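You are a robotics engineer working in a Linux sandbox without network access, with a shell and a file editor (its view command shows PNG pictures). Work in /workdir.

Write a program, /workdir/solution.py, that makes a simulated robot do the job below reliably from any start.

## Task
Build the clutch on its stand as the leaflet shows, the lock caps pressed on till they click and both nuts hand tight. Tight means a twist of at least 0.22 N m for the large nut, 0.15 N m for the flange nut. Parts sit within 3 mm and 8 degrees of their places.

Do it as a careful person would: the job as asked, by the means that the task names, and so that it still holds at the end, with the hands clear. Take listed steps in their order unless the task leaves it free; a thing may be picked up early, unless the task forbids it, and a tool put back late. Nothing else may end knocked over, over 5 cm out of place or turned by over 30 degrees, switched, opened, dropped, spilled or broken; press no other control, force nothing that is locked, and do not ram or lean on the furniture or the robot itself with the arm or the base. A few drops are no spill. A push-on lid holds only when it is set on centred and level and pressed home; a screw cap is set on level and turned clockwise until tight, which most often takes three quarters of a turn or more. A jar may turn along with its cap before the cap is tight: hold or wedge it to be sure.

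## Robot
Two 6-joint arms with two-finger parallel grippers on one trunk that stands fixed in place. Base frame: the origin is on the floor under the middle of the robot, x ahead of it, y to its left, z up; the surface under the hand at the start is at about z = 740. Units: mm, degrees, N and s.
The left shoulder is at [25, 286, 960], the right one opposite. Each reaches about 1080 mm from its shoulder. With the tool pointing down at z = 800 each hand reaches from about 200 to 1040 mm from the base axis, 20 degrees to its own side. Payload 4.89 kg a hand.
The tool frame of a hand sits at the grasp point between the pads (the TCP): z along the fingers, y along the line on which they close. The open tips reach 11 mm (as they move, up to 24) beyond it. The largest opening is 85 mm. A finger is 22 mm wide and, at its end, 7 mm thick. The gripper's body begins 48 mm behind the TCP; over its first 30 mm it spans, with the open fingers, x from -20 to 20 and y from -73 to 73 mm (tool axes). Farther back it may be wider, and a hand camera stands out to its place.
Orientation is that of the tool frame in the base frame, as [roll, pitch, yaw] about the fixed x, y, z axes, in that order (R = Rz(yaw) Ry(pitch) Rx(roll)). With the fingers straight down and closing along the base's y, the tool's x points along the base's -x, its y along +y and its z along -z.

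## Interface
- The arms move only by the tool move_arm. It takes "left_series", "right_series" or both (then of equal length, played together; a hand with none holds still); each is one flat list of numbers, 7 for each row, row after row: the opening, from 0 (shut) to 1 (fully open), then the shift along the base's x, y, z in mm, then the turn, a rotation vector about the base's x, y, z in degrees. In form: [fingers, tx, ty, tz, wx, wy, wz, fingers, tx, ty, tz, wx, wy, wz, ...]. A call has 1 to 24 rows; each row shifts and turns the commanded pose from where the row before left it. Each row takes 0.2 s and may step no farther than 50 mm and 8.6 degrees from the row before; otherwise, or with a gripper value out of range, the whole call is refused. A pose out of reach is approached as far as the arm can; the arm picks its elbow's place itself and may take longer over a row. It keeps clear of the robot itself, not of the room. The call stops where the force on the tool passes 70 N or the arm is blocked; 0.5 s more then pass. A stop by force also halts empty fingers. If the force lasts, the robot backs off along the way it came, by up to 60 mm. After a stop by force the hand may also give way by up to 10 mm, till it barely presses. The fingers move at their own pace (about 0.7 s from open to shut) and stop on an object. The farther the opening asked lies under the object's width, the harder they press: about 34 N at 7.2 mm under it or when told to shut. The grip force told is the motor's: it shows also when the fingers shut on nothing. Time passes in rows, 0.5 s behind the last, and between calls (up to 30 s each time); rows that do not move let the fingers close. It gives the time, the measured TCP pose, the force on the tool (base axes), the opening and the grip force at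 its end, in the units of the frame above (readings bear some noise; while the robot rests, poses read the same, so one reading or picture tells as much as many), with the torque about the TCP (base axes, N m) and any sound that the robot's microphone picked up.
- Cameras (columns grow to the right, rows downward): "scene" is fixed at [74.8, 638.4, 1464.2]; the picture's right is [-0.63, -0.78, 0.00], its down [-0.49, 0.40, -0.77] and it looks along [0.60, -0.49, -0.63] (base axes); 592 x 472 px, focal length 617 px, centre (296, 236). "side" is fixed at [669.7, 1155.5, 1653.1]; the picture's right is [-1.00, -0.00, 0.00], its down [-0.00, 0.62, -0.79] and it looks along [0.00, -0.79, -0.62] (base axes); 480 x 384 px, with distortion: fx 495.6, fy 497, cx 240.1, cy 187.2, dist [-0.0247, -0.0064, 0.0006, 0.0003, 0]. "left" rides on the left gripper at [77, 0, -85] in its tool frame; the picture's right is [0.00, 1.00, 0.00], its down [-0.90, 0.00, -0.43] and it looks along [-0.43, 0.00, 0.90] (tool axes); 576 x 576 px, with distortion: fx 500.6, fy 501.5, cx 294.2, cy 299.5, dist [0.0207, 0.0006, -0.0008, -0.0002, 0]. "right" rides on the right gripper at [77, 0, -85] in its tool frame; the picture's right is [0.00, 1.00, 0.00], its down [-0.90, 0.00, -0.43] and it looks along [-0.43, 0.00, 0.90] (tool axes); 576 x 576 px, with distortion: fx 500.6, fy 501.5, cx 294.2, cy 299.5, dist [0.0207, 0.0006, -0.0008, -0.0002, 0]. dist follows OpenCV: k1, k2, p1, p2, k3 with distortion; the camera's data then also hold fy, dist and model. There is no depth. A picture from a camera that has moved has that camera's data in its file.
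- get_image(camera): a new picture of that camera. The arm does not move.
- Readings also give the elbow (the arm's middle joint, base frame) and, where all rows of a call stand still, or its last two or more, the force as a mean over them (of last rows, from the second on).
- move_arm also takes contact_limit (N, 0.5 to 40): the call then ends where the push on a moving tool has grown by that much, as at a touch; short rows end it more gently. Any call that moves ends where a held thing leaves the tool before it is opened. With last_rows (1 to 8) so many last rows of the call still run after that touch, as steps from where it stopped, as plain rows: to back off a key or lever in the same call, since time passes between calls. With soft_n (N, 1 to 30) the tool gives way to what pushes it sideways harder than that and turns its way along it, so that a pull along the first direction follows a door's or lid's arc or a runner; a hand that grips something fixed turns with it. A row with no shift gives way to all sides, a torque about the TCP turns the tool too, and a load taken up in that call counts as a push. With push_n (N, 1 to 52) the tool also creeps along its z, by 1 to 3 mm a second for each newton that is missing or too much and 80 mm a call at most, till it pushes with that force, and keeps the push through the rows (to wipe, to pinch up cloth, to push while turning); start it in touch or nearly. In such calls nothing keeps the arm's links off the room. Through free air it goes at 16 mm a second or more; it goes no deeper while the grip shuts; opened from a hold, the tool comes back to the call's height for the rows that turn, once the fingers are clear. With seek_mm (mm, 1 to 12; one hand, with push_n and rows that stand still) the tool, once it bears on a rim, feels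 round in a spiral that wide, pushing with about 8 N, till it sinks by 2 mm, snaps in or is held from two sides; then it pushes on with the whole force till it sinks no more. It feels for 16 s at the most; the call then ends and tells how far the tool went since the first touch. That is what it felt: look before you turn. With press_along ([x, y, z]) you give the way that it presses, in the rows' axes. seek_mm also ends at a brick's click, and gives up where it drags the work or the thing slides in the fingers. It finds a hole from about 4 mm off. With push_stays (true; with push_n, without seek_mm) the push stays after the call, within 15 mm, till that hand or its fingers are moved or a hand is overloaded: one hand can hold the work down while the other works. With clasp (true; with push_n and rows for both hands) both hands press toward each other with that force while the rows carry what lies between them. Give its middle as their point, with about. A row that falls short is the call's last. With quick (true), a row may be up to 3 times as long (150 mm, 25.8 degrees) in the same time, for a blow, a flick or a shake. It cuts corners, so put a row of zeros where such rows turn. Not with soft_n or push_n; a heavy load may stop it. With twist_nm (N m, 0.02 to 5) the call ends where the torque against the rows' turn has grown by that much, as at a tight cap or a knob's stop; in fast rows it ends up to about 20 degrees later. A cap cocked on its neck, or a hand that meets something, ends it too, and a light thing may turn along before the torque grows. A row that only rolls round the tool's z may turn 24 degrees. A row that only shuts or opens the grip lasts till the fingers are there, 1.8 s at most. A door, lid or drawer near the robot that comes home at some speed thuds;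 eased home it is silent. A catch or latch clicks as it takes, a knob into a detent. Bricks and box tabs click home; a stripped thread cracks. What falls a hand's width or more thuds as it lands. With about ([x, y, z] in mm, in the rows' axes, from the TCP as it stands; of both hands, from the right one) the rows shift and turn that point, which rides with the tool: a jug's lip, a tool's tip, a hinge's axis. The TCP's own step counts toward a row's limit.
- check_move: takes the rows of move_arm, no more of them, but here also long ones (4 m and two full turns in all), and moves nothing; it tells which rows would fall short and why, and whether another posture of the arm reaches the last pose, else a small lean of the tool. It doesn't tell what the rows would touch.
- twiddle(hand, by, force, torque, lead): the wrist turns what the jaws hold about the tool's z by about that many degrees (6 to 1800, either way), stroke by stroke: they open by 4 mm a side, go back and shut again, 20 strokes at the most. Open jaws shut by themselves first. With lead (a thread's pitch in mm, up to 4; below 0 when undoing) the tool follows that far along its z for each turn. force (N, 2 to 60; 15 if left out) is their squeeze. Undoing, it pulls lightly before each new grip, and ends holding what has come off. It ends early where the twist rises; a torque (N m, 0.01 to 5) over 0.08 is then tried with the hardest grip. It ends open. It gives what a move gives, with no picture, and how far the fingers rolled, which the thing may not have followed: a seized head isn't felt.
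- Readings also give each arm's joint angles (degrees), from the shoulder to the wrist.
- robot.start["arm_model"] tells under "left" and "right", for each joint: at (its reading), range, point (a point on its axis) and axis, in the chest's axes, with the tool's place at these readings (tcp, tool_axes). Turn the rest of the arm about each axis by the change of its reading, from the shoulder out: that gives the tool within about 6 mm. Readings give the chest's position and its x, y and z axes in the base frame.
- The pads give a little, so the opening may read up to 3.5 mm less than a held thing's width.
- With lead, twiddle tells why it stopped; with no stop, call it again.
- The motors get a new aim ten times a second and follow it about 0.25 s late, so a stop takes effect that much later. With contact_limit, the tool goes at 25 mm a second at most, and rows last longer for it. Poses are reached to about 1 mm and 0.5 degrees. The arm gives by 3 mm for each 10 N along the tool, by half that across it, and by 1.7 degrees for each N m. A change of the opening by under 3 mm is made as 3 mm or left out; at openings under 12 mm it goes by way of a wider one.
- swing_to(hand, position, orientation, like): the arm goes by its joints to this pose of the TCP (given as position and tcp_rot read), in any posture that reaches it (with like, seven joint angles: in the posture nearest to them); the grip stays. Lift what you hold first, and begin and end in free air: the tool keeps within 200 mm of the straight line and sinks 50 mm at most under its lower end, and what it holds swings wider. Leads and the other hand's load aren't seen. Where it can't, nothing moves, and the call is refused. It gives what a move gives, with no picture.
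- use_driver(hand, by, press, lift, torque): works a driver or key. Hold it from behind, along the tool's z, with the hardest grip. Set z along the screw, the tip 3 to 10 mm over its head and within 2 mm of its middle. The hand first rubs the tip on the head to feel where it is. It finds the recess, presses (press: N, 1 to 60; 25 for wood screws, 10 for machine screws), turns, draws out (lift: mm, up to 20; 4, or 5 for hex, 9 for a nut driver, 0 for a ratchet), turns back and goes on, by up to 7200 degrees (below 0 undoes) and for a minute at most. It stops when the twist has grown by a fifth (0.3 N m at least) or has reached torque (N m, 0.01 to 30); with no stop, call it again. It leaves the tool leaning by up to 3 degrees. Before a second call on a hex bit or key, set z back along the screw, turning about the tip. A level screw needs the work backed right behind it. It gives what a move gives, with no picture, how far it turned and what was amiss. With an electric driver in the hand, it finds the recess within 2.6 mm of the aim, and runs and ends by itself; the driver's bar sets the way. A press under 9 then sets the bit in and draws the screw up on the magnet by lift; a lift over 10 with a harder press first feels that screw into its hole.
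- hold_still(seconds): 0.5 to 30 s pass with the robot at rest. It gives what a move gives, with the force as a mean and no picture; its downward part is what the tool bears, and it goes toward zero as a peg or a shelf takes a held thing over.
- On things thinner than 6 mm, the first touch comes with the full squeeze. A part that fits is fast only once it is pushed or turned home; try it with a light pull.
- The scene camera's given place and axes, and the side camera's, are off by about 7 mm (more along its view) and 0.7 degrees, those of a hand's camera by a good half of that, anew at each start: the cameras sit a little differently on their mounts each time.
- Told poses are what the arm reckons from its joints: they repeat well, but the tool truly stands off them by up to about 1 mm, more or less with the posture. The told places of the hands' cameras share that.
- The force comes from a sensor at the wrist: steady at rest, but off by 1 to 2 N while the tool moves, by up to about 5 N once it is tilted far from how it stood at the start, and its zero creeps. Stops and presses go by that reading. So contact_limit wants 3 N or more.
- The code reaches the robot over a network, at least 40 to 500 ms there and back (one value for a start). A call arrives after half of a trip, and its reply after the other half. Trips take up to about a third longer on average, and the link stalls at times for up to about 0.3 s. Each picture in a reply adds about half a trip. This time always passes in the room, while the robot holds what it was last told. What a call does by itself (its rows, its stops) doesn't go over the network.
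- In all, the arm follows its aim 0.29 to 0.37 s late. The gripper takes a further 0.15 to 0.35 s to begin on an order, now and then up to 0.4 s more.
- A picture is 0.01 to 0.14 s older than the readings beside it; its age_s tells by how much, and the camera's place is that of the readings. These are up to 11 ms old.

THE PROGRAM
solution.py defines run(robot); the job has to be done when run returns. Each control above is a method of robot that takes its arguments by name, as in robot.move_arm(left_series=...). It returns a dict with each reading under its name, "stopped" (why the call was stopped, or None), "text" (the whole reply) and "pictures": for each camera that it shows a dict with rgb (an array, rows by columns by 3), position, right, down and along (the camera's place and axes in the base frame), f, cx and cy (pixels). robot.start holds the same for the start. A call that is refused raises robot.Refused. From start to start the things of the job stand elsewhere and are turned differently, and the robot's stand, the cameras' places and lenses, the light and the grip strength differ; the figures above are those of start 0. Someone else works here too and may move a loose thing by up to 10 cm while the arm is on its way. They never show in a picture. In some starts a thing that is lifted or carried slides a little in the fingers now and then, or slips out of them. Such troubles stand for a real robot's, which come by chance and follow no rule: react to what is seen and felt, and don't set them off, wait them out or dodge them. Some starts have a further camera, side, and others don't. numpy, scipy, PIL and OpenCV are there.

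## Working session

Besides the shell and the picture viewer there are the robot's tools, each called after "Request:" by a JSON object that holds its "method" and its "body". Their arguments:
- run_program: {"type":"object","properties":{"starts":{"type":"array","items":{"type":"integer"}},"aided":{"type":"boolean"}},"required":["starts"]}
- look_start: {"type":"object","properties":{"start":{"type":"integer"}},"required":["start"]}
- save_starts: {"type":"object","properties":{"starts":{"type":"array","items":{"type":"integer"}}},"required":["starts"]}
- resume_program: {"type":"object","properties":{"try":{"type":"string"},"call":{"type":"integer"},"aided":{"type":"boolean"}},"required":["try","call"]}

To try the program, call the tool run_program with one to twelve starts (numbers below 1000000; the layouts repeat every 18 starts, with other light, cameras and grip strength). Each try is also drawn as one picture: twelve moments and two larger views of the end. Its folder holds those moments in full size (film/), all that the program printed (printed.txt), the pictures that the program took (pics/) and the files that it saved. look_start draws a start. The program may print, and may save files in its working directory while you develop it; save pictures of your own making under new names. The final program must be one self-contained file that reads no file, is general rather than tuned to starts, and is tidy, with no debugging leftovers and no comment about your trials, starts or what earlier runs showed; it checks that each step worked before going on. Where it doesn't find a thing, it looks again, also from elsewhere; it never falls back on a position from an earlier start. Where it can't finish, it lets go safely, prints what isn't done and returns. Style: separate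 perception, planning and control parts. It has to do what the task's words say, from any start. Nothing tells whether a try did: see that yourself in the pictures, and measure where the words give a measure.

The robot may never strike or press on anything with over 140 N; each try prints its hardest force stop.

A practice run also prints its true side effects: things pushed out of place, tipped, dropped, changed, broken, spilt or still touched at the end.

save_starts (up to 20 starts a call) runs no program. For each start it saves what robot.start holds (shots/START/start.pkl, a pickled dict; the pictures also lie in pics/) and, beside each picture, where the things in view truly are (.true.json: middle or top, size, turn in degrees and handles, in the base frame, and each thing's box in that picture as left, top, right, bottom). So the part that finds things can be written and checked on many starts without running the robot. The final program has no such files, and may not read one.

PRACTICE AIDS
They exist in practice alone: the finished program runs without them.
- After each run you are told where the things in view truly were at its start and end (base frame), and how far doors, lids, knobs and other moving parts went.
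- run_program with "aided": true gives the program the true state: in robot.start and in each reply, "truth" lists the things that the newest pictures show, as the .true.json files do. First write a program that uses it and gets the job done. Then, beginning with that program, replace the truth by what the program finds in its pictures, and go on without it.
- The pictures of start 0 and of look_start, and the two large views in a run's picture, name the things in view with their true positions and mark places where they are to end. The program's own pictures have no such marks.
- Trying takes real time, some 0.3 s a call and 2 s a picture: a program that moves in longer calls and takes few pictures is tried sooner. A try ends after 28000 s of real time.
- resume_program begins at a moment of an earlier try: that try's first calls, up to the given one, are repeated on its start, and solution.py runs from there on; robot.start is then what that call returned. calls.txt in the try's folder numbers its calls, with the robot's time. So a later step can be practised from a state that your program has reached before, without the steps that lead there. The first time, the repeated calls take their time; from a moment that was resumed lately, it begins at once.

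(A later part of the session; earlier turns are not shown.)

```bash
cd /workdir; cat src/32_finding.py; ls runs/026_start6 | head -30; cat runs/026_start6/printed.txt | head -30
```

```text
# ======================================================================================
# Perception: finding the stand, the boards and the parts
# ======================================================================================

FAINT, LIKELY, SURE = 0.38, 0.46, 0.55  # scores from which a body is kept in mind, believed in, and trusted


def best(bodies):
    return max(bodies, key=lambda body: body.evidence)


def overhead(view, level):
    """Points 1 mm apart on a level under the view, as rows and columns, and their pixels."""
    height, width = view.rgb.shape[:2]
    middle = view.on_level(view.middle, level)
    corners = np.clip(view.on_level([(0, 0), (width, 0), (0, height), (width, height)], level), middle - 350, middle + 350)
    low, high = np.floor(corners.min(0)), np.floor(corners.max(0))
    points = grid(low, high, 1.0, level).reshape(int(high[0] - low[0]), -1, 3)
    return points, view.project(points)


@cache
def spot_filter(kind):
    """Gives about 1 on a lone patch with the footprint of the kind, however that is turned."""
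    shape = kind.shape
    radius = length(flat(shape.skin - shape.centre)).max()
    size = int(1.15 * radius + 5)
    circles = shape.centre + polar(np.arange(2 * size)[:, None], np.arange(0, 360, 5))
    cover = np.isfinite(shape.span(circles)[1]).mean(1)
    distance = np.hypot(*np.mgrid[-size:size + 1, -size:size + 1])
    inner, outer = cover[np.round(distance).astype(int)], (distance > radius + 1.5) & (distance <= size)
    return np.float32((inner - outer * inner.sum() / outer.sum()) / (inner ** 2).sum())


class Patches:
    """What a view shows, from above, once the known bodies are painted out."""

    def __init__(self, view, level, known):
        self.view = view
        self.points, self.pixels = overhead(view, level)
        self.open = np.pad(np.ones(np.array(view.rgb.shape[:2]) - 2, np.uint8), 1)
        self.masks = {colour: mask * self.open for colour, mask in view.colours.items()}
        for body in [*view.fingers, *known]:
            self.paint_out(body)

    def paint_out(self, body):
        steel = body.shape.skin[:, 2] > {STAND: 21.5, PLATE: 3.5}.get(body.kind, np.inf)
        for points, colour in ((body.skin, body.kind.colour), (body.skin[steel], "grey")):
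            cover, radius = np.zeros_like(self.open), int(2 * self.view.scale(body.centre)) + 1
            for u, v in np.unique(np.int32(self.view.project(points)), axis=0):
                cv2.circle(cover, (int(u), int(v)), radius, 1, -1)
            for name in [colour] if colour else TINTS:
                self.masks[name][cover > 0] = 0

    def spots(self, kind):
        """Places that look like the kind, each with a measure of that."""
        mask = np.float32(sample(self.masks[kind.colour], self.pixels, cv2.INTER_NEAREST))
        likeness = cv2.GaussianBlur(cv2.filter2D(mask, -1, spot_filter(kind), borderType=cv2.BORDER_CONSTANT), (0, 0), 1)
        peaks = (likeness > 0.3) & (likeness == ndimage.maximum_filter(likeness, int(kind.shape.radius) + 3))
        return zip(likeness[peaks], self.points[peaks])


def ways_to_lie(kind, rest):
    """The orientations in which the kind looks different when it lies in one of its rests."""
    period = kind.period if rest % 180 == 0 else 180 if kind.reversible and rest == 90 else 360
    step = np.clip(400 / kind.shape.radius, 7.5, 15 if kind.period else 30)
    return [turn(Z * yaw) @ turn(X * rest) for yaw in np.arange(0, max(period, 1), step)]


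def find_stand(view, level):
    """The stand, if the view shows it."""
    spots = sorted(Patches(view, level + 20, []).spots(STAND), key=lambda spot: -spot[0])
    for _, point in spots[:3]:
        guess = slide(Body(STAND, Pose(point - 20 * Z)), view, 30)
        stand = fit(guess, [view], belief=Belief(guess.pose, (20, 20, 10), (1, 1, 1)), reaches=(12, 8, 5, 3, 2, 1.5))
        if stand.score > FAINT:
            return stand.at(Pose(stand.pose.p))
    return None


def fit_level(body, views, others=(), spread=(10, 3), reaches=(12, 8, 5, 3, 2, 1.5)):
    """Fits a body that stands on the bench; `spread` is the doubt of its place and yaw."""
    belief = Belief(body.pose, (spread[0], spread[0], 0.01), (0.003, 0.003, spread[1]))
    return fit(body, views, others, belief, reaches)


def fit_in_hand(body, view, tool, carried):
    """Fits a held part. One view tells little of a small one's distance and tilt, so these are kept unless it has slid."""
    large = body.shape.radius > 30
    reaches = (10, 6, 4, 2.5, 1.5) if large else (4, 2.5, 1.5)
    kept = Belief(body.pose, (1.5, 0.3, 1 if large else 0.01), (2, 2, 2) if large else (0.01, 0.01, 2), tool.R)
    seen = fit(body, [view], (), kept, reaches)
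    if carried:
        guesses = [body.pose.turned(tool.R[:, 1] * pitch, tool @ (Z * 20)).moved(-Z * sunk)
                   for sunk in (0, 2, 4, 7) for pitch in (0, -10, 10)]
        loose = Belief(body.pose, (1, 0.3, 5), (4, 10, 4) if large else (0.01, 2, 2), tool.R)
        slid = max((fit(body.at(guess), [view], (), loose, reaches) for guess in guesses), key=lambda fitted: fitted.score)
        if slid.score > seen.score + (0.1 if length(seen.centre - body.centre) < 0.8 else -0.03):
            seen = slid
    return seen if seen.score > 0.3 else body


def find_board(view, level):
    """The rough pose of the largest board in the view."""
    points, pixels = overhead(view, level + 9)
    wood = sample(np.pad(view.colours["wood"][1:-1, 1:-1], 1), pixels, cv2.INTER_NEAREST)
    labels, count = ndimage.label(cv2.morphologyEx(wood, cv2.MORPH_OPEN, np.ones((9, 9))))
    if not count:
        return None
    patch = points[labels == 1 + np.argmax(np.bincount(labels.ravel())[1:])]
    middle = flat(patch.min(0) + patch.max(0)) / 2 + Z * level
    guess = max((slide(Body(BOARDS[0], upright(middle, yaw)), view, 50) for yaw in np.arange(-30, 31, 1.5)),
                key=lambda body: body.score)
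    board = fit_level(guess, [view])
    return board if board.score > 0.25 else None


class Scene:
    """What is known to stand on the bench: the stand with what is built on it, the boards, and loose parts."""

    def __init__(self, stand):
        self.level = stand.pose.p[2]
        self.built, self.boards, self.loose = [stand], [], []
        self.refuted = []   # parts that a close look did not bear out
        self.lost = []      # parts that have fallen or were moved, where they were last known

    @property
    def stand(self):
        return self.built[0]

    def frame(self, kind=STAND):
        """The foot of the stand's or the plate's axis, turned as the plate is."""
        plate = self.built[:2][-1]
        return upright(flat((plate if kind is PLATE else self.stand).pose.p) + Z * self.level, plate.pose.yaw)

    def bodies(self, without=None):
        return [body for body in self.built + self.boards + self.loose if body is not without]

    def parts(self, kind):
        return sorted((body for body in self.loose if body.kind is kind), key=lambda body: -body.score)

    def on_the_stand(self, point):
        return length(flat(point - self.stand.centre)) < 80

    def trusted(self):
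        return [body for body in self.loose if body.score > SURE]

    def wanting(self, kind):
        return sum(body.kind is kind for body in self.built + self.trusted()) < kind.count

    def forget(self, *bodies):
        self.loose = [body for body in self.loose if body not in bodies]

    @property
    def area(self):
        """The outline of the boards and the stand: there is bench under it and nothing foreign in it."""
        rim = self.stand.pose.p + polar(75, np.arange(0, 360, 20))
        return hull(np.vstack([rim] + [board.pose @ BOARD_CORNERS for board in self.boards]))

    def ground(self, points, loose=()):
        """The height of the bench, a board, the clutch or one of the loose parts under each point."""
        tops = [body.pose.p[2] + 0.2 + body.shape.span(body.pose.local(points))[1]
                for body in [*self.built, *self.boards, *loose]]
        return np.maximum(np.max(tops, 0), self.level)

    def landing(self, view, point, height):
        """Where the line of sight to the point comes down to a height over the ground."""
        levels = self.level + height + np.arange(90, -1, -1.0)
        line = view.pose.p + np.outer((levels - view.pose.p[2]) / (point - view.pose.p)[2], point - view.pose.p)
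        ground = np.median(self.ground(line[:, None] + polar(6, np.arange(0, 360, 45))), 1)
        return line[np.argmax(levels - height <= ground + 0.5)]

    def settled(self, body):
        """The body as it would come to rest if it were lowered on to the ground."""
        arms, gaps = body.skin - body.centre, body.skin[:, 2] - self.ground(body.skin)
        rest = linprog([0, 0, 1], -np.c_[arms[:, :2], np.ones(len(arms))], gaps, bounds=[(-0.5, 0.5)] * 2 + [(None, None)])
        return body.at(body.pose.turned(swing(Z, Z - flat(rest.x)), body.centre).moved(Z * rest.x[2]))

    def credit(self, point):
        """How far a find at the point can be believed: less on the boards' labels, and among foreign things."""
        if any(np.all(abs(board.pose.local(point) - LABEL_MIDDLE) < LABEL_HALF + 8) for board in self.boards):
            return 0.7
        return np.interp(inside(self.area, [point])[0], (-42, -28), (0.75, 1))

    def recognise(self, kind, centre, views, hints=()):
        """The best pose of a part whose middle is about at centre; the first view shows it best."""
        span, firsts, guesses = 3 + 0.25 * kind.shape.radius, [], []
        for rest in kind.rests:
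            slid = [slide(centred(kind, centre, R), views[0], span) for R in ways_to_lie(kind, rest)]
            first, *second = sorted(slid, key=lambda body: -body.score)[:2]
            firsts.append(first)
            guesses += [first, *second]
            if rest % 180:
                guesses.append(first.at(first.pose.turned(Z * 180, first.centre)))
            else:
                guesses.append(slide(self.settled(first), views[0], span))
        others = [other for other in self.built + self.boards + self.trusted()
                  if other.near(guesses[0], 60) and not (other in self.loose and other.clashes(guesses[0]))]
        reaches = [reach for reach in (11, 8, 6, 4, 2.5, 1.5) if reach < 5 * views[0].scale(centre)]

        def fitted(guess, shift, twist, reaches=reaches[-4:]):
            body = fit(guess, views, others, Belief(guess.pose, shift, twist), reaches).tidied()
            core = body.pose @ body.shape.core + 1.5 * Z
            body.score *= 1 - np.any([core[:, 2] < self.level] + [other.contains(core) for other in others], 0).mean()
            body.score *= self.credit(body.centre)
            return body

        found = best([fitted(guess, (8, 8, 4), (10, 10, 10), reaches) for guess in guesses]
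                     + [fitted(guess, (8, 8, 0.1), (0.05, 0.05, 10), reaches) for guess in firsts]
                     + [fitted(hint, (2, 2, 2), (5, 5, 5)) for hint in hints])
        axis = max((Z, -Z, unit(flat(found.pose.axis))), key=lambda axis: axis @ found.pose.axis)
        level = fitted(found.at(found.pose.turned(swing(found.pose.axis, axis), found.centre)), (2, 2, 2), (0.003, 0.003, 5))
        return level if level.score > found.score - 0.02 else found

    def track_clutch(self, views, others=()):
        """Follows the clutch if it has moved a little."""
        frame = self.frame()
        group = Group([body.at(frame.inverse() @ body.pose) for body in self.built])
        spread = (4, 3 if len(self.built) > 1 else 0.003)
        seen = fit_level(Body(Kind("clutch", group), frame), views, others, spread, (10, 6, 4, 2.5, 1.5))
        if seen.score > FAINT:
            change = upright(flat(seen.pose.p) + Z * self.level, seen.pose.yaw) @ frame.inverse()
            self.built = [body.at(change @ body.pose) for body in self.built]

    def refit_plate(self, views):
        """Measures the plate anew, which may have turned along with its nut."""
        plate = self.built.pop()
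        seen = self.recognise(PLATE, plate.centre, views, [plate])
        self.built.append(seen if seen.score > FAINT else plate)

    def review(self, views):
        """Measures the boards and the loose parts that the views show anew, and forgets parts that are gone."""
        for k, board in enumerate(self.boards):
            seen = fit_level(board, views, self.loose, (0.3, 0.1), (4, 2.5, 1.5))
            self.boards[k] = seen if seen.score > FAINT else board
        for body in sorted(self.loose, key=lambda body: -body.shape.radius):
            others, core = self.bodies(body), body.pose @ body.shape.core[:60]
            clear = [view for view in views if view.shows(core, [b for b in others if b.near(body, 30)], 15).mean() > 0.8]
            if clear:
                belief = Belief(body.pose, (3, 3, 1.5), (5, 5, 5)) if clear[1:] else Belief(body.pose, (3, 3, 0.01), (0.01, 0.01, 5))
                seen = fit(body, clear, others, belief, (9, 6, 4, 2.5, 1.5))
                self.forget(body)
                self.loose += [seen] if seen.score > FAINT else []

    def search(self, views, kinds=PARTS, bar=FAINT):
        """Looks in the views for the parts that are not accounted for. Returns all that might be one."""
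        kinds = [kind for kind in kinds if self.wanting(kind)]
        maps = [Patches(view, self.level + 15, self.built + self.trusted()) for view in views if kinds]
        area, leads = self.area, []
        for kind in kinds:
            height = np.ptp(kind.shape.box[:, 2]) / 2
            spots = [(likeness + min(0, inside(area, [point])[0] + 40) / 300, point, patches.view)
                     for patches in maps for likeness, point in patches.spots(kind)]
            spots += [(0.5, board.pose @ (x, y, 9 + top + height), view) for board in self.boards for view in views
                      for owner, x, y, (_, top), *_ in PEGS[board.kind.name] if owner is kind and kind.count == 1]
            tried, found = [], []
            for likeness, point, view in sorted(spots, key=lambda spot: -spot[0]):
                enough = sum(body.score > SURE for body in found + self.parts(kind)) >= kind.count
                if likeness < 0.1 or len(tried) >= (kind.count if enough else 4 * kind.count) + 2:
                    break
                centre = self.landing(view, point, height)
                if view.shows(centre[None])[0] and all(length(centre - p) > 0.6 * kind.shape.radius for p in tried):
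                    tried.append(centre)
                    seeing = [view] + [v for v in views if v is not view and v.shows(centre[None])[0]]
                    found.append(self.recognise(kind, centre, seeing))
                    found[-1].score *= min(1.0, 0.8 + 0.5 * likeness)
            for body in sorted((body for body in found if body.score > bar), key=lambda body: -body.score):
                leads.append(body)
                if self.admit(body) and body.score > SURE and kind.shape.radius > 20:
                    for patches in maps:
                        patches.paint_out(body)
        return leads

    def comb_clutch(self, views, kind):
        """Looks for a part on the clutch by its edges alone, since its colour may not stand out there."""
        points = grid(self.stand.centre - 55, self.stand.centre + 55, 5.5 + 0.45 * kind.shape.radius)
        points = points[length(flat(points - self.stand.centre)) < 55]
        points[:, 2] = np.median(self.ground(points[:, None] + polar(5, np.arange(0, 360, 72))), 1)
        found = []
        for centre in points + Z * np.ptp(kind.shape.box[:, 2]) / 2:
            seeing = [view for view in views if view.shows(centre[None], self.built)[0]]
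            found += [self.recognise(kind, centre, seeing)] if seeing else []
        for body in sorted(found, key=lambda body: -body.evidence):
            plain = any(view.shows(body.pose @ body.shape.core, self.built).mean() > 0.7 for view in views)
            if plain and body.centre[2] < self.level + 85 and self.admit(body):
                return [body]
        return []

    def is_refuted(self, body):
        return any(other.kind is body.kind and length(other.centre - body.centre) < 8 for other in self.refuted)

    def admit(self, body):
        """Takes a body in, unless a close look has refuted it, or better ones claim its place or make up its count."""
        rivals = [other for other in self.loose if other.clashes(body)]
        room = body.kind.count - 1 - sum(member.kind is body.kind for member in self.built)
        rivals += [other for other in self.parts(body.kind) if other not in rivals][room:]
        if body.score > max([LIKELY if self.is_refuted(body) else FAINT] + [other.score for other in rivals]) \
                and not any(member.clashes(body) for member in self.built):
            self.forget(*rivals)
            self.loose.append(body)
        return body in self.loose
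calls.txt
film
film.png
log.txt
pics
printed.txt
r052.pkl
r056.pkl
r067.pkl
r071.pkl
r079.pkl
r090.pkl
r098.pkl
r101.pkl
r110.pkl
r169.pkl
r174.pkl
r178.pkl
r200.pkl
r204.pkl
r226.pkl
r265.pkl
r269.pkl
r357.pkl
r377.pkl
r381.pkl
r385.pkl
r405.pkl
r409.pkl
r414.pkl
  laying the washer down anew
the fingers did not close on the washer
  laying the washer down anew
the washer has slipped from the fingers
ok large nut 0.76
there is no way to take the spring
ok spring 0.60
```

```bash
cd /workdir; cat src/00_head.py src/10_geometry.py src/22_parts.py src/24_steps.py; cat dev/lib.py dev/hook.py dev/hard.py
```

```text
"""Builds the centrifugal clutch on its stand in the order of the leaflet.

Parts of this file: geometry, models of the parts, perception, planning, control, and the job.
Lengths are in mm, angles in degrees, forces in N.
"""
from contextlib import suppress
from dataclasses import dataclass, field
from functools import cache, cached_property
from itertools import chain, combinations, islice, product

import cv2
import numpy as np
from scipy import ndimage
from scipy.optimize import least_squares, linprog
from scipy.spatial.transform import Rotation
# ======================================================================================
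# Geometry
# ======================================================================================

X, Y, Z = np.eye(3)


def length(v):
    return np.linalg.norm(v, axis=-1)


def unit(v):
    v = np.asarray(v, float)
    return v / np.maximum(length(v)[..., None], 1e-9)


def dot(a, b):
    return np.sum(a * b, axis=-1)


def turn(vector):
    """The rotation matrix of a rotation vector."""
    return cv2.Rodrigues(np.radians(np.asarray(vector, float)))[0]


def turn_vector(matrix):
    return Rotation.from_matrix(matrix).as_rotvec(degrees=True)


def swing(a, b):
    """The shortest rotation vector that takes direction a to direction b."""
    axis = np.cross(a, b)
    return unit(axis) * np.degrees(np.arctan2(length(axis), dot(a, b)))


def polar(radius, angle, z=0.0):
    angle = np.radians(angle)
    return np.stack(np.broadcast_arrays(radius * np.cos(angle), radius * np.sin(angle), z), -1)


def bearing(v):
    return np.degrees(np.arctan2(v[1], v[0]))


def wrap(angle, period=360.0):
    return (angle + period / 2) % period - period / 2


def flat(v):
    return np.asarray(v, float) * (1, 1, 0)


def grid(low, high, step, z=0.0):
    """Points a step apart over a level rectangle."""
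    x, y = np.meshgrid(np.arange(low[0], high[0], step), np.arange(low[1], high[1], step), indexing="ij")
    return np.stack([x.ravel(), y.ravel(), np.full(x.size, z)], 1)


def inside(outline, points):
    """How far each point lies inside the outline, seen from above; below 0 if it lies outside."""
    corners = np.array(outline[:, :2], np.float32)
    return np.array([cv2.pointPolygonTest(corners, (float(x), float(y)), True) for x, y, _ in points])


def hull(points):
    return points[cv2.convexHull(np.array(points[:, :2], np.float32), returnPoints=False).ravel()]


class Pose:
    """A place p and an orientation R; `pose @ x` maps points or another pose."""

    def __init__(self, p=(0, 0, 0), R=None):
        self.p = np.array(p, float)
        self.R = np.eye(3) if R is None else R

    def __matmul__(self, other):
        if isinstance(other, Pose):
            return Pose(self @ other.p, self.R @ other.R)
        return np.asarray(other, float) @ self.R.T + self.p

    def inverse(self):
        return Pose(-self.p @ self.R, self.R.T)

    def local(self, points):
        return (points - self.p) @ self.R

    def moved(self, shift):
        return Pose(self.p + shift, self.R)

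    def turned(self, vector, about):
        R = turn(vector)
        return Pose(about + R @ (self.p - about), R @ self.R)

    @property
    def axis(self):
        return self.R[:, 2]

    @property
    def yaw(self):
        return bearing(turn(swing(self.axis, Z)) @ self.R[:, 0])

    @property
    def tilt(self):
        return np.degrees(np.arccos(np.clip(self.R[2, 2], -1, 1)))


def upright(p, yaw=0.0):
    return Pose(p, turn(Z * yaw))
# ======================================================================================
# Models: the parts of the clutch, each upright with its underside at z = 0
# ======================================================================================

THIRDS = (0, 120, 240)
PIVOT_CIRCLE, PIVOT_ANGLE = 43.5, 43.0
DAMPER_CIRCLE = 43.1
SHOE_ANGLE = 82.5
POST_CIRCLE, POST_ANGLE = 31.6, 23.45


def tube_profile(inner, outer, height):
    return [(inner, 0, 0.2), (outer, 0, 0.3), (outer, height, 1.3), (inner, height, 1.3)]


def hexagon(across_flats):
    return polar(across_flats / np.sqrt(3), np.arange(0, 360, 60))


def sector(inner, outer, first, last):
    angles = np.linspace(first, last, 1 + round((last - first) / 4))
    return np.vstack([polar(outer, angles), polar(inner, angles[::-1])])


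def stand_shape():
    return Shape(2.0).lathe([
        (0, 0, 0), (75, 0, 0.3), (75, 17, 1), (71, 21, 0.5), (24, 21, 0.5), (24, 34, 1), (13.5, 34, 0.3),
        (13.5, 46.5, 0), (12.75, 47.3, 0.5), (6, 47.3, 0.3), (6, 92.3, 0), (4.8, 93.5, 1), (0, 93.5, 0)])


def plate_shape():
    shape = Shape(1.5).lathe([(14, 0, 0.3), (54, 0, 0.5), (54, 2.7, 0), (53.7, 3, 1), (14.75, 3, 0.5), (14, 2.3, 0)])
    for third in THIRDS:
        shape.lathe([(0, 0, 0), (4.5, 0, 0.5), (4.5, 15.7, 0.5), (3, 15.7, 0), (3, 24.5, 0), (2.3, 25.2, 0.5),
                     (0, 25.2, 0)], polar(PIVOT_CIRCLE, PIVOT_ANGLE + third, 3))
        shape.lathe([(0, 0, 0), (2.5, 0, 0.5), (2.5, 11, 0.5), (2, 11.5, 0), (0, 11.5, 0)],
                    polar(DAMPER_CIRCLE, third, 3))
    return shape


def shoe_shape():
    shape = Shape(1.5).prism(sector(26, 52, -52, 52), 0, 16)
    shape.prism(sector(52, 55, -20, 50), 1, 15)
    shape.bore(polar(PIVOT_CIRCLE, PIVOT_ANGLE - SHOE_ANGLE), 4.95, 0, 16, weight=2, foot=0)
    shape.bore(polar(DAMPER_CIRCLE, 120 - SHOE_ANGLE), 6.55, 0, 16, weight=2, foot=0)
    for angle in (-POST_ANGLE, POST_ANGLE):
        shape.lathe([(0, 0, 0), (3.6, 0, 0.3), (3.6, 4.4, 0.7), (1.8, 4.4, 0), (1.8, 9, 0), (0.9, 10.2, 0),
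                     (0, 10.2, 0)], polar(POST_CIRCLE, angle, 16))
    return shape


def spring_shape():
    """Lies along x, with its axis at z = 0."""
    shape = Shape(1.0).wire(np.array([-12.5 * X, 12.5 * X]), 4.5)
    for end in (-1, 1):
        shape.wire(end * (18.8 * X + polar(3.5, np.linspace(-165, 165, 23))), 0.7)
    return shape


def ring_shape():
    shape = Shape(1.5).lathe([(37.2, 0, 0.5), (52.5, 0, 0.7), (52.5, 10, 1), (51, 10, 0.2), (51, 2, 0), (37.2, 2, 1)])
    for third in THIRDS:
        shape.bore(polar(PIVOT_CIRCLE, third), 3.75, 0, 2, weight=2, foot=0.7)
    return shape


def drum_shape():
    shape = Shape(2.0).lathe([(6.4, 31, 0), (56, 31, 0), (57, 0, 0), (58.9, 0, 0.5), (58.9, 31, 0), (58.15, 33.1, 1),
                              (13, 34, 0.2), (13, 44.5, 2), (7.1, 44.5, 1), (6.4, 43.7, 1)])
    for angle in range(0, 360, 60):
        shape.bore(polar(34, angle), 6.8, 31, 33.7, weight=0.7, foot=0)
    return shape


def flange_nut_shape():
    shape = Shape().lathe([(0, 0, 0), (12, 0, 0.5), (12, 2, 0.7), (0, 2, 0)])
    return shape.prism(hexagon(18.8), 2, 13, foot=0.2).bore((0, 0, 0), 6.4, 0, 13)


def damper_shape():
    return Shape().lathe([(2.65, 0.8, 0.7), (3.35, 0, 0.4), (5, 0, 0.4), (6, 1, 1), (6, 11, 1), (5, 12, 0.4),
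                          (3.35, 12, 0.4), (2.65, 11.2, 0.7)])


def cap_shape():
    return Shape().lathe([(3.3, 0, 1.5), (6, 0, 1), (6, 7.2, 0), (5.6, 8, 1.1), (0, 8, 0), (0, 7, 0), (3.3, 7, 0)])


def board_shape(pegs):
    shape = Shape(4.0, 0.5).prism(BOARD_CORNERS, 0, 8.6)
    for _, x, y, *steps in pegs:
        profile = [(0, 0, 0)]
        for radius, top in steps:
            profile += [(radius, profile[-1][1], 0.3), (radius, top, 0.5)]
        shape.lathe(profile + [(0, profile[-1][1], 0)], (x, y, 8.8))
    return shape


def finger_shape():
    """Its tip is at z = 0, its pad at y = 0; a margin is included."""
    shape = Shape(3.0)
    for half, thick, low, high in ((12, 8, -6, 1), (12, 15, -38, -4), (20, 36, -80, -36)):
        shape.prism(np.array([(-half, -0.3, 0), (half, -0.3, 0), (half, thick, 0), (-half, thick, 0)]), low, high)
    return shape


def grips_around(z, width, depth, least, bearings=range(0, 180, 15)):
    return [Grip(Z * z, polar(1, across), width, depth, least) for across in bearings]


def grip_by_ends(height):
    return [Grip(Z * height / 2, Z, height, cost=2)]


FLATS = (30, 90, 150)
BOARD_HALF = np.array([155.0, 139.5, 0])
BOARD_CORNERS = np.array([(-1, -1, 0), (1, -1, 0), (1, 1, 0), (-1, 1, 0)]) * BOARD_HALF
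LABEL_MIDDLE, LABEL_HALF = np.array([-149.0, 0, 9]), np.array([4.0, 55, 10])

STAND = Kind("stand", stand_shape(), "blue", period=0)
PLATE = Kind("drive plate", plate_shape(), "yellow", period=120,
             grips=[Grip(polar(PIVOT_CIRCLE, PIVOT_ANGLE + third, 11), polar(1, PIVOT_ANGLE + third), 9, 6, 3, 0)
                    for third in THIRDS])
LARGE_NUT = Kind("large nut", Shape(1.5).prism(hexagon(38.8), 0, 10).bore((0, 0, 0), 14.4, 0, 10), "grey",
                 period=60, reversible=True, grips=grips_around(5, 38.8, 2.5, -1, FLATS))
DAMPER = Kind("damper", damper_shape(), "red", 3, period=0, reversible=True, rests=(0, 90),
              grips=grips_around(6, 12, 3, -1) + grip_by_ends(12), squeeze=5)
SHOE = Kind("shoe", shoe_shape(), "grey", 3, grips=[Grip(polar(39.3, 0, 8), X, 31.4, -2.5, -4, 0)])
SPRING = Kind("spring", spring_shape(), "yellow", 3, period=180, reversible=True, rests=(0, 60), squeeze=5,
              grips=[Grip(Z * 0, Y, 9, 3.5, 2, 15, cost=1)]
              + [Grip(Z * 0, polar(1, skew), 8.4 + polar(37.6, skew)[0], 3.5, 2, 9.1 - polar(18.8, abs(skew))[1], abs(skew) / 8)
                 for skew in range(-24, 25, 4)])
RING = Kind("retaining ring", ring_shape(), "grey", period=120,
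            grips=[Grip(polar(51, angle, 5), polar(1, angle), 2.5, 1.5, -1, 0, abs(wrap(angle - 60, 120)) / 20)
                   for third in THIRDS for angle in (third + 35, third + 60, third + 85)])
CAP = Kind("lock cap", cap_shape(), "grey", 3, period=0, rests=(0, 90, 180),
           grips=grips_around(4, 12, 0.3, -0.5) + grip_by_ends(8))
SPACER = Kind("spacer", Shape().lathe(tube_profile(6.3, 10, 14)), "yellow", period=0, reversible=True,
              rests=(0, 90), grips=grips_around(7, 20, 2, -3) + grip_by_ends(14))
DRUM = Kind("drum", drum_shape(), "grey", period=60, grips=grips_around(39, 26, 3.5, 1.5))
WASHER = Kind("washer", Shape().lathe(tube_profile(6.3, 13, 3)), "grey", period=0, reversible=True,
              grips=grips_around(1.5, 26, 3, 0.2))
FLANGE_NUT = Kind("flange nut", flange_nut_shape(), "yellow", period=60, rests=(0, 100, 180),
                  grips=grips_around(7.5, 18.8, 3.5, -1.5, FLATS) + grip_by_ends(13))
PARTS = (DRUM, PLATE, RING, SHOE, LARGE_NUT, SPRING, FLANGE_NUT, WASHER, SPACER, DAMPER, CAP)

# The pegs of each board: the part that belongs there, x, y, and the radius and top of each step.
PEGS = {"drum parts board": [(PLATE, 82, -72, (20, 14), (13, 17.5)), (LARGE_NUT, -25, -40, (13, 4)),
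                             (SPACER, -25, -105, (5, 4)), (FLANGE_NUT, -100, -105, (5, 4)),
                             (WASHER, -100, -40, (8, 11), (5, 13.5))],
        "shoe parts board": [peg for y in (-80, 5, 90) for peg in (
            (DAMPER, -5.5, y, (2.2, 3)), (CAP, -112.5, y, (2.8, 2)),
            (SPRING, -60, y - 18.8, (3.6, 9), (1.8, 13)), (SPRING, -60, y + 18.8, (3.6, 9), (1.8, 13)))]}
BOARDS = [Kind(name, board_shape(pegs), "wood") for name, pegs in PEGS.items()]
FINGER = Kind("finger", finger_shape())
FULL_OPENING = 85.0


def home_of(kind):
    """The board on or near which a part is laid out: the parts that come in threes belong to the shoes."""
    return BOARDS[kind.count == 3]


def quarters(board):
    return board.pose @ (0.55 * BOARD_CORNERS)


def tip_reach(width):
    """How far the finger tips reach beyond the TCP at an opening."""
    return np.sqrt(57.5 ** 2 - (width / 2 - 5.7) ** 2) - 33.0


def finger_bodies(tool, width):
    return [Body(FINGER, tool @ upright((0, 0, 0), yaw) @ Pose((0, width / 2, tip_reach(width))))
            for yaw in (0, 180)]
# ======================================================================================
# Models: the steps of the leaflet
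# ======================================================================================

@dataclass(eq=False)
class Step:
    """A part and its seat. Heights count from that seat."""
    kind: Kind
    host: Kind                  # the seat is given from the foot of this one's axis
    seat: Pose
    lead: float                 # the height at which the part meets its pin or shaft
    slack: float                # the height from which it may be let go
    thread: float = 0.0         # the height from which it is screwed down
    torque: float = 0.0         # in N m, to which it is tightened
    press: np.ndarray = None    # where the part may be pressed home
    click: bool = False         # whether it has to be
    rolls: tuple = (0,)         # turns about its x with which it may go on

    def misfit(self, part, seat):
        """How far any point of the part is from its place."""
        yaw, period = part.pose.yaw - seat.yaw, part.kind.period
        if self.host is PLATE and period:
            yaw -= wrap(yaw, period)
        return length(part.skin - seat @ upright((0, 0, 0), yaw) @ part.shape.skin).max()


STEPS = [
    Step(PLATE, STAND, Pose(Z * 34.2), 59.5, 8),
    Step(LARGE_NUT, STAND, Pose(Z * 37.3), 56.5, 11.5, thread=8.3, torque=0.33),
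    *(Step(DAMPER, PLATE, Pose(polar(DAMPER_CIRCLE, third, 37.3)), 11.5, 6, press=Z * 12) for third in THIRDS),
    *(Step(SHOE, PLATE, upright(Z * 37.4, SHOE_ANGLE + third), 25.2, 11, press=polar(43, 0, 16)) for third in THIRDS),
    *(Step(SPRING, PLATE, upright(polar(25.4, SHOE_ANGLE + 60 + third, 58.7), SHOE_ANGLE + 150 + third), 5.5, 3,
           rolls=(0, -10, 10)) for third in THIRDS),
    Step(RING, PLATE, upright(Z * 54.2, PIVOT_ANGLE), 8.3, 4.5),
    *(Step(CAP, PLATE, Pose(polar(PIVOT_CIRCLE, PIVOT_ANGLE + third, 56.5)), 6.0, 5.1, press=Z * 8, click=True)
      for third in THIRDS),
    Step(SPACER, STAND, Pose(Z * 47.5), 46, 25),
    Step(DRUM, STAND, upright(Z * 35.7, 37), 28, 6),
    Step(WASHER, STAND, Pose(Z * 80.8), 12.7, 6),
    Step(FLANGE_NUT, STAND, Pose(Z * 84.0), 9.5, 10.5, thread=8.0, torque=0.24),
]
import sys,pickle,time,glob,os
sys.path.insert(0,'/workdir/dev')
import build
_t=build.text(); open('/tmp/lib_all.py','w').write(_t); exec(compile(_t,'/tmp/lib_all.py','exec'))
from mont import mont
from truth import things
np.set_printoptions(precision=2,suppress=True,linewidth=200)
exec(open('/workdir/dev/draw.py').read())
def old_view(e,mount=Pose()):
    p=e['pic'];r=e['read'];s=e['side']
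    C=Rotation.from_matrix(np.stack([p['right'],p['down'],p['along']],1)).as_matrix()
    tool=Pose(r[s+'_position'],Rotation.from_euler('xyz',r[s+'_tcp_rot'],degrees=True).as_matrix())
    v=View(p,Pose(p['position'],C),mount,finger_bodies(tool,r[s+'_grip_width']));v.tool=tool;v.e=e
    return v
KIND={'clutch stand':STAND,'drive plate':PLATE,'clutch drum':DRUM,'retaining ring':RING,'brass spacer':SPACER,'thick washer':WASHER,'clutch shoe':SHOE,'rubber damper':DAMPER,'clutch spring':SPRING,'large nut':LARGE_NUT,'flange nut':FLANGE_NUT,'lock cap':CAP}
BYNAME={k.name:k for k in (*PARTS,*BOARDS,STAND,FINGER)};BYNAME.update(plate=PLATE,ring=RING,cap=CAP)
_P0=pickle.load(open('/workdir/shots/0/start.pkl','rb'))['pictures']['left']
def kept(f):
    d=pickle.load(open(f,'rb'));v=View({**_P0,'rgb':d['rgb']},Pose(*d['pose']),Pose(),[Body(FINGER,Pose(*x)) for x in d['fingers']])
    B=lambda L:[Body(BYNAME[k],Pose(p,R)) for k,p,R in L]
    return v,B(d['bodies']),B(d['others'])
import json
from PIL import Image
def pic_view(f,mount=Pose(),width=None,rig=None):
    p=json.load(open(f[:-4]+'.json'));p['rgb']=np.array(Image.open(f).convert('RGB'));t=told_pose(p)
    return View(p,t,mount,finger_bodies(t@rig.inverse(),width) if rig else ())
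def _B(t): return Body(BYNAME[t[0]],Pose(t[1],t[2]),t[3])
def rundir(r): return glob.glob('/workdir/runs/%03d_*'%r)[0] if isinstance(r,int) else '/workdir/runs/%03d_start%d'%r
def mkscene(L):
    sc=Scene(_B(L[0][0]));sc.built,sc.boards,sc.loose=[[_B(t) for t in l] for l in L];return sc
def reach_of(r,side):
    s=int(rundir(r).split('start')[1]);f='/workdir/shots/%d/start.pkl'
    st=pickle.load(open(f%s if os.path.exists(f%s) else f%(s%18),'rb'))
    return Reach(st['arm_model'][side],Pose(st['chest position'],np.array(st['chest axes']).T))
def state(r,k):
    S=pickle.load(open(rundir(r)+'/s%02d.pkl'%k,'rb'));return mkscene(S['scene']),S
def V(r,n):
    d=pickle.load(open(rundir(r)+'/v%03d.pkl'%n,'rb'));tool=Pose(*d['tool'])
    v=View({**_P0,'rgb':cv2.imdecode(d['jpg'],1)},Pose(*d['pose']),Pose(),finger_bodies(tool,d['width']),d['mat'])
    v.focal,v.middle,v.distortion=d['lens'];v.tool=tool;v.d=d;v.n=n;v.scene=d['scene'] and mkscene(d['scene'])
    v.load=d['held'] and _B(d['held']).at(tool@_B(d['held']).pose)
    return v
def RES(r,n):
    t=pickle.load(open(rundir(r)+'/r%03d.pkl'%n,'rb'));return [V(r,k) for k in t[0]],_B(t[1]),t
import pickle,time,os,sys,functools,io
np.set_printoptions(precision=2,suppress=True,linewidth=220)
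_T0=time.time();_N=dict(call=0,pic=0,clock=0);_V=[]
def log(*a):
    with open('log.txt','a') as f: f.write('%4.0f %4.0f c%d '%(time.time()-_T0,_N['clock'],_N['call'])+' '.join(map(str,a))+'\n')
_print=print
class _Abort(BaseException): pass
def print(*a):
    log('>>',*a);s=str(a[0])
    if s.startswith('done'): _N['bad']=0;return
    _print(*a);_N['bad']=_N.get('bad',0)+1
    if _N['bad']>PATIENCE: raise _Abort()
PATIENCE=3
def say(b): return '%s c(%.1f %.1f %.2f) yaw %.1f tilt %.1f s %.2f'%(b.kind.name,*b.centre,b.pose.yaw,b.pose.tilt,b.score) if b else 'None'
_KINDS={k.name:k for k in (*PARTS,*BOARDS,STAND,FINGER)}
def _b(b): return (b.kind.name,b.pose.p,b.pose.R,b.score)
def _B(t): return Body(_KINDS[t[0]],Pose(t[1],t[2]),t[3])
def _after(cls,name):
    def deco(g):
        f=getattr(cls,name)
        @functools.wraps(f)
        def w(self,*a,**k):
            r=f(self,*a,**k);g(self,r,*a,**k);return r
        setattr(cls,name,w)
    return deco
class _Rob:
    def __init__(s,r): s.r=r;s.start=r.start;s.Refused=r.Refused
    def get_image(s,**k): _N['call']+=1;return s.r.get_image(**k)
    def move_arm(s,**k): _N['call']+=1;r=s.r.move_arm(**k);_N['clock']=r['clock'];s.last=r;return r
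@_after(Arm,'_send')
def _(a,r,rows,**k):
    rep=a.robot.last
    if a.stopped or rep.get('heard') or 'push_n' in k or sys._getframe(3).f_code.co_name=='tighten':
        log('   send',{x:v for x,v in k.items() if x!='press_along'},'p',a.tool.p,'roll %.1f'%a.reach.posture(a.tool).roll,'F',a.force,'T',a.torque,'w',a.width,(a.stopped or '')[:100],{x:v for x,v in rep.items() if not x.startswith(('left','right','chest','stopped')) and x not in('text','clock','truth','pictures')} or '')
@_after(Arm,'look')
def _(a,v):
    v.n=_N['call'];j=_N.get('job');sc=j.scene;w=j.workers[a.side]
    pickle.dump(dict(jpg=cv2.imencode('.png',v.rgb)[1],lens=(v.focal,v.middle,v.distortion),pose=(v.pose.p,v.pose.R),tool=(a.tool.p,a.tool.R),width=a.width,mat=a.mat,side=a.side,why=[sys._getframe(i).f_code.co_name for i in(2,3)],
        held=w.held and _b(w.held),scene=sc and [[_b(b) for b in L] for L in(sc.built,sc.boards,sc.loose)]),open('v%03d.pkl'%v.n,'wb'))
_rec=Scene.recognise
def _r(s,kind,centre,views,hints=()):
    b=_rec(s,kind,centre,views,hints)
    if hints: log('  rec',[v.n for v in views],say(b),'d',b.centre-hints[0].centre,'gap %.1f'%(b.skin[:,2]-s.ground(b.centre[None])[0]).min());pickle.dump(([v.n for v in views],_b(b),centre,[_b(h) for h in hints]),open('r%03d.pkl'%views[0].n,'wb'))
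    return b
Scene.recognise=_r
@_after(Job,'find_board')
def _(j,r,w,way): log('board',say(j.scene.boards[-1]),'mount',w.arm.mount.p,'offset',w.arm.offset,'bias',w.arm.bias,'\n'+'; '.join('%s %.2f'%(b.kind.name,b.score) for b in j.scene.loose))
_take=Worker.take
def _t(w,g):
    log('  take',g.part.kind.name,'w %.0f gap %d cost %.1f spare %.1f lean %.0f yaw %.0f'%(g.width,g.gap,g.cost,g.spare,180-g.tool.tilt,yaw_and_lean(g.tool)[0]),'held',g.held.centre);_take(w,g)
@_after(Arm,'grip')
def _(a,r,o):
    if sys._getframe(2).f_code.co_name=='take': log('  grip %.1f -> %.1f'%(o,a.width),a.tool.p,a.force)
Worker.take=_t
_mh=Worker.measure_hold
def _m(w,v,**k):
    a=w.held;_mh(w,v,**k);b=w.held;log('  hold',v.n,'s %.2f'%b.score,'moved',b.centre-a.centre,turn_vector(b.pose.R@a.pose.R.T),'w',w.arm.width);pickle.dump(([v.n],_b(w.load)),open('r%03d.pkl'%v.n,'wb'))
Worker.measure_hold=_m
_tc=Scene.track_clutch
def _c(s,v,o=()):
    a=s.frame();_tc(s,v,o);b=s.frame();log('  track',(b.p-a.p)[:2],'%.2f'%(b.yaw-a.yaw))
Scene.track_clutch=_c
@_after(Worker,'insert')
def _(w,r,step,tw): log('  inserted',w.load.pose.p-(w.scene.frame(step.host)@step.seat).p,'F',w.arm.force)
def _save(j):
    S=dict(scene=[[_b(b) for b in L] for L in(j.scene.built,j.scene.boards,j.scene.loose)],level=j.scene.level,todo=len(j.to_do),side=j.worker.arm.side,
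      arms={k:(w.arm.bias,w.arm.offset,(w.arm.mount.p,w.arm.mount.R),(w.arm.rig.p,w.arm.rig.R),w.arm.mat,w.arm.opening,w.arm.step_axes) for k,w in j.workers.items()},call=_N['call'])
    pickle.dump(S,open('s%02d.pkl'%(len(STEPS)-len(j.to_do)),'wb'));log('STEP',len(STEPS)-len(j.to_do),j.to_do[0].kind.name)
_co=Job.carry_out
def _o(j,step):
    _save(j)
    if len(STEPS)-len(j.to_do)>=UNTIL: raise Unfinished('enough')
    _co(j,step)
Job.carry_out=_o
RESUME=None;UNTIL=99
def run(robot):
    if RESUME: robot.start['pictures']=pickle.load(open('/workdir/shots/0/start.pkl','rb'))['pictures']
    j=_N['job']=Job(_Rob(robot))
    if RESUME:
        S=pickle.load(open('/workdir/runs/'+RESUME,'rb'));sc=j.scene=Scene(_B(S['scene'][0][0]));sc.level=S['level'];sc.built,sc.boards,sc.loose=[[_B(t) for t in L] for L in S['scene']]
        j.to_do=j.to_do[-S['todo']:];j.worker=j.workers[S['side']];j.get_to_know_the_bench=lambda:None;_N['call']=S['call']
        for k,w in j.workers.items():
            a=w.arm;a.bias,a.offset,m,r,a.mat,a.opening,a.step_axes=S['arms'][k];a.mount=Pose(*m);a.rig=Pose(*r);a._take(robot.start);w.planner.scene=sc
    try: j.run()
    except _Abort: _print('aborted')
    log('END',time.strftime('%H:%M:%S'))
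_frozen=[]
_parts=Scene.parts
Scene.parts=lambda s,k:[b for b in _parts(s,k) if sys._getframe(1).f_code.co_name!='locate' or not any(k is kk and length(b.centre-p)<8 for kk,p in _frozen)]
_ts=Planner.to_seat
def _virtual(p,G,step):
    sc=p.scene;real=sc.built;sc.built=list(real)
    for s in STEPS[:STEPS.index(step)]: sc.built.append(Body(s.kind,sc.frame(s.host)@s.seat))
    try: return _ts(p,G,step)
    finally: sc.built=real
Planner.to_seat=_virtual
def _hard(j):
    j.get_to_know_the_bench();sc=j.scene;todo=[];seen=[]
    for step in STEPS:
        b=[b for b in _parts(sc,step.kind) if b not in seen]
        if not b: log('MISSING',step.kind.name);todo.append(step);continue
        b=b[0];seen.append(b);p=j.workers['left' if b.centre[1]>sc.stand.centre[1] else 'right'].planner;c=p.to_seat(p.grasps(b),step)
        if c and c[0].cost<2.6 and c[0].tool.tilt>160 and c[0].held.pose.tilt>165 and b.score>.45 and not any(o.covers(b) for o in sc.loose if o not in seen): _frozen.append((b.kind,b.centre))
        else: todo.append(step);log('HARD',say(b),c and c[0].cost)
    for step in todo:
        log('STEP',step.kind.name);_N['bad']=0
        try:
          while True:
            try:
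                j.fetch(step);w=j.worker;w.travel(w.arm.tool.moved(Z*40));w.measure_hold(w.arm.look(),carried=True);_print('ok',step.kind.name,'%.2f'%w.held.score)
                j.recover();_frozen.append((step.kind,sc.loose[-1].centre));break
            except Setback as why:
                print(why);f=j.recover()
                if f: j.look_for(f.kind,next(j.sweeps(f.kind)))
        except (_Abort,Unfinished): _print('FAILED',step.kind.name);j.recover()
Job.run=_hard;PATIENCE=5
```

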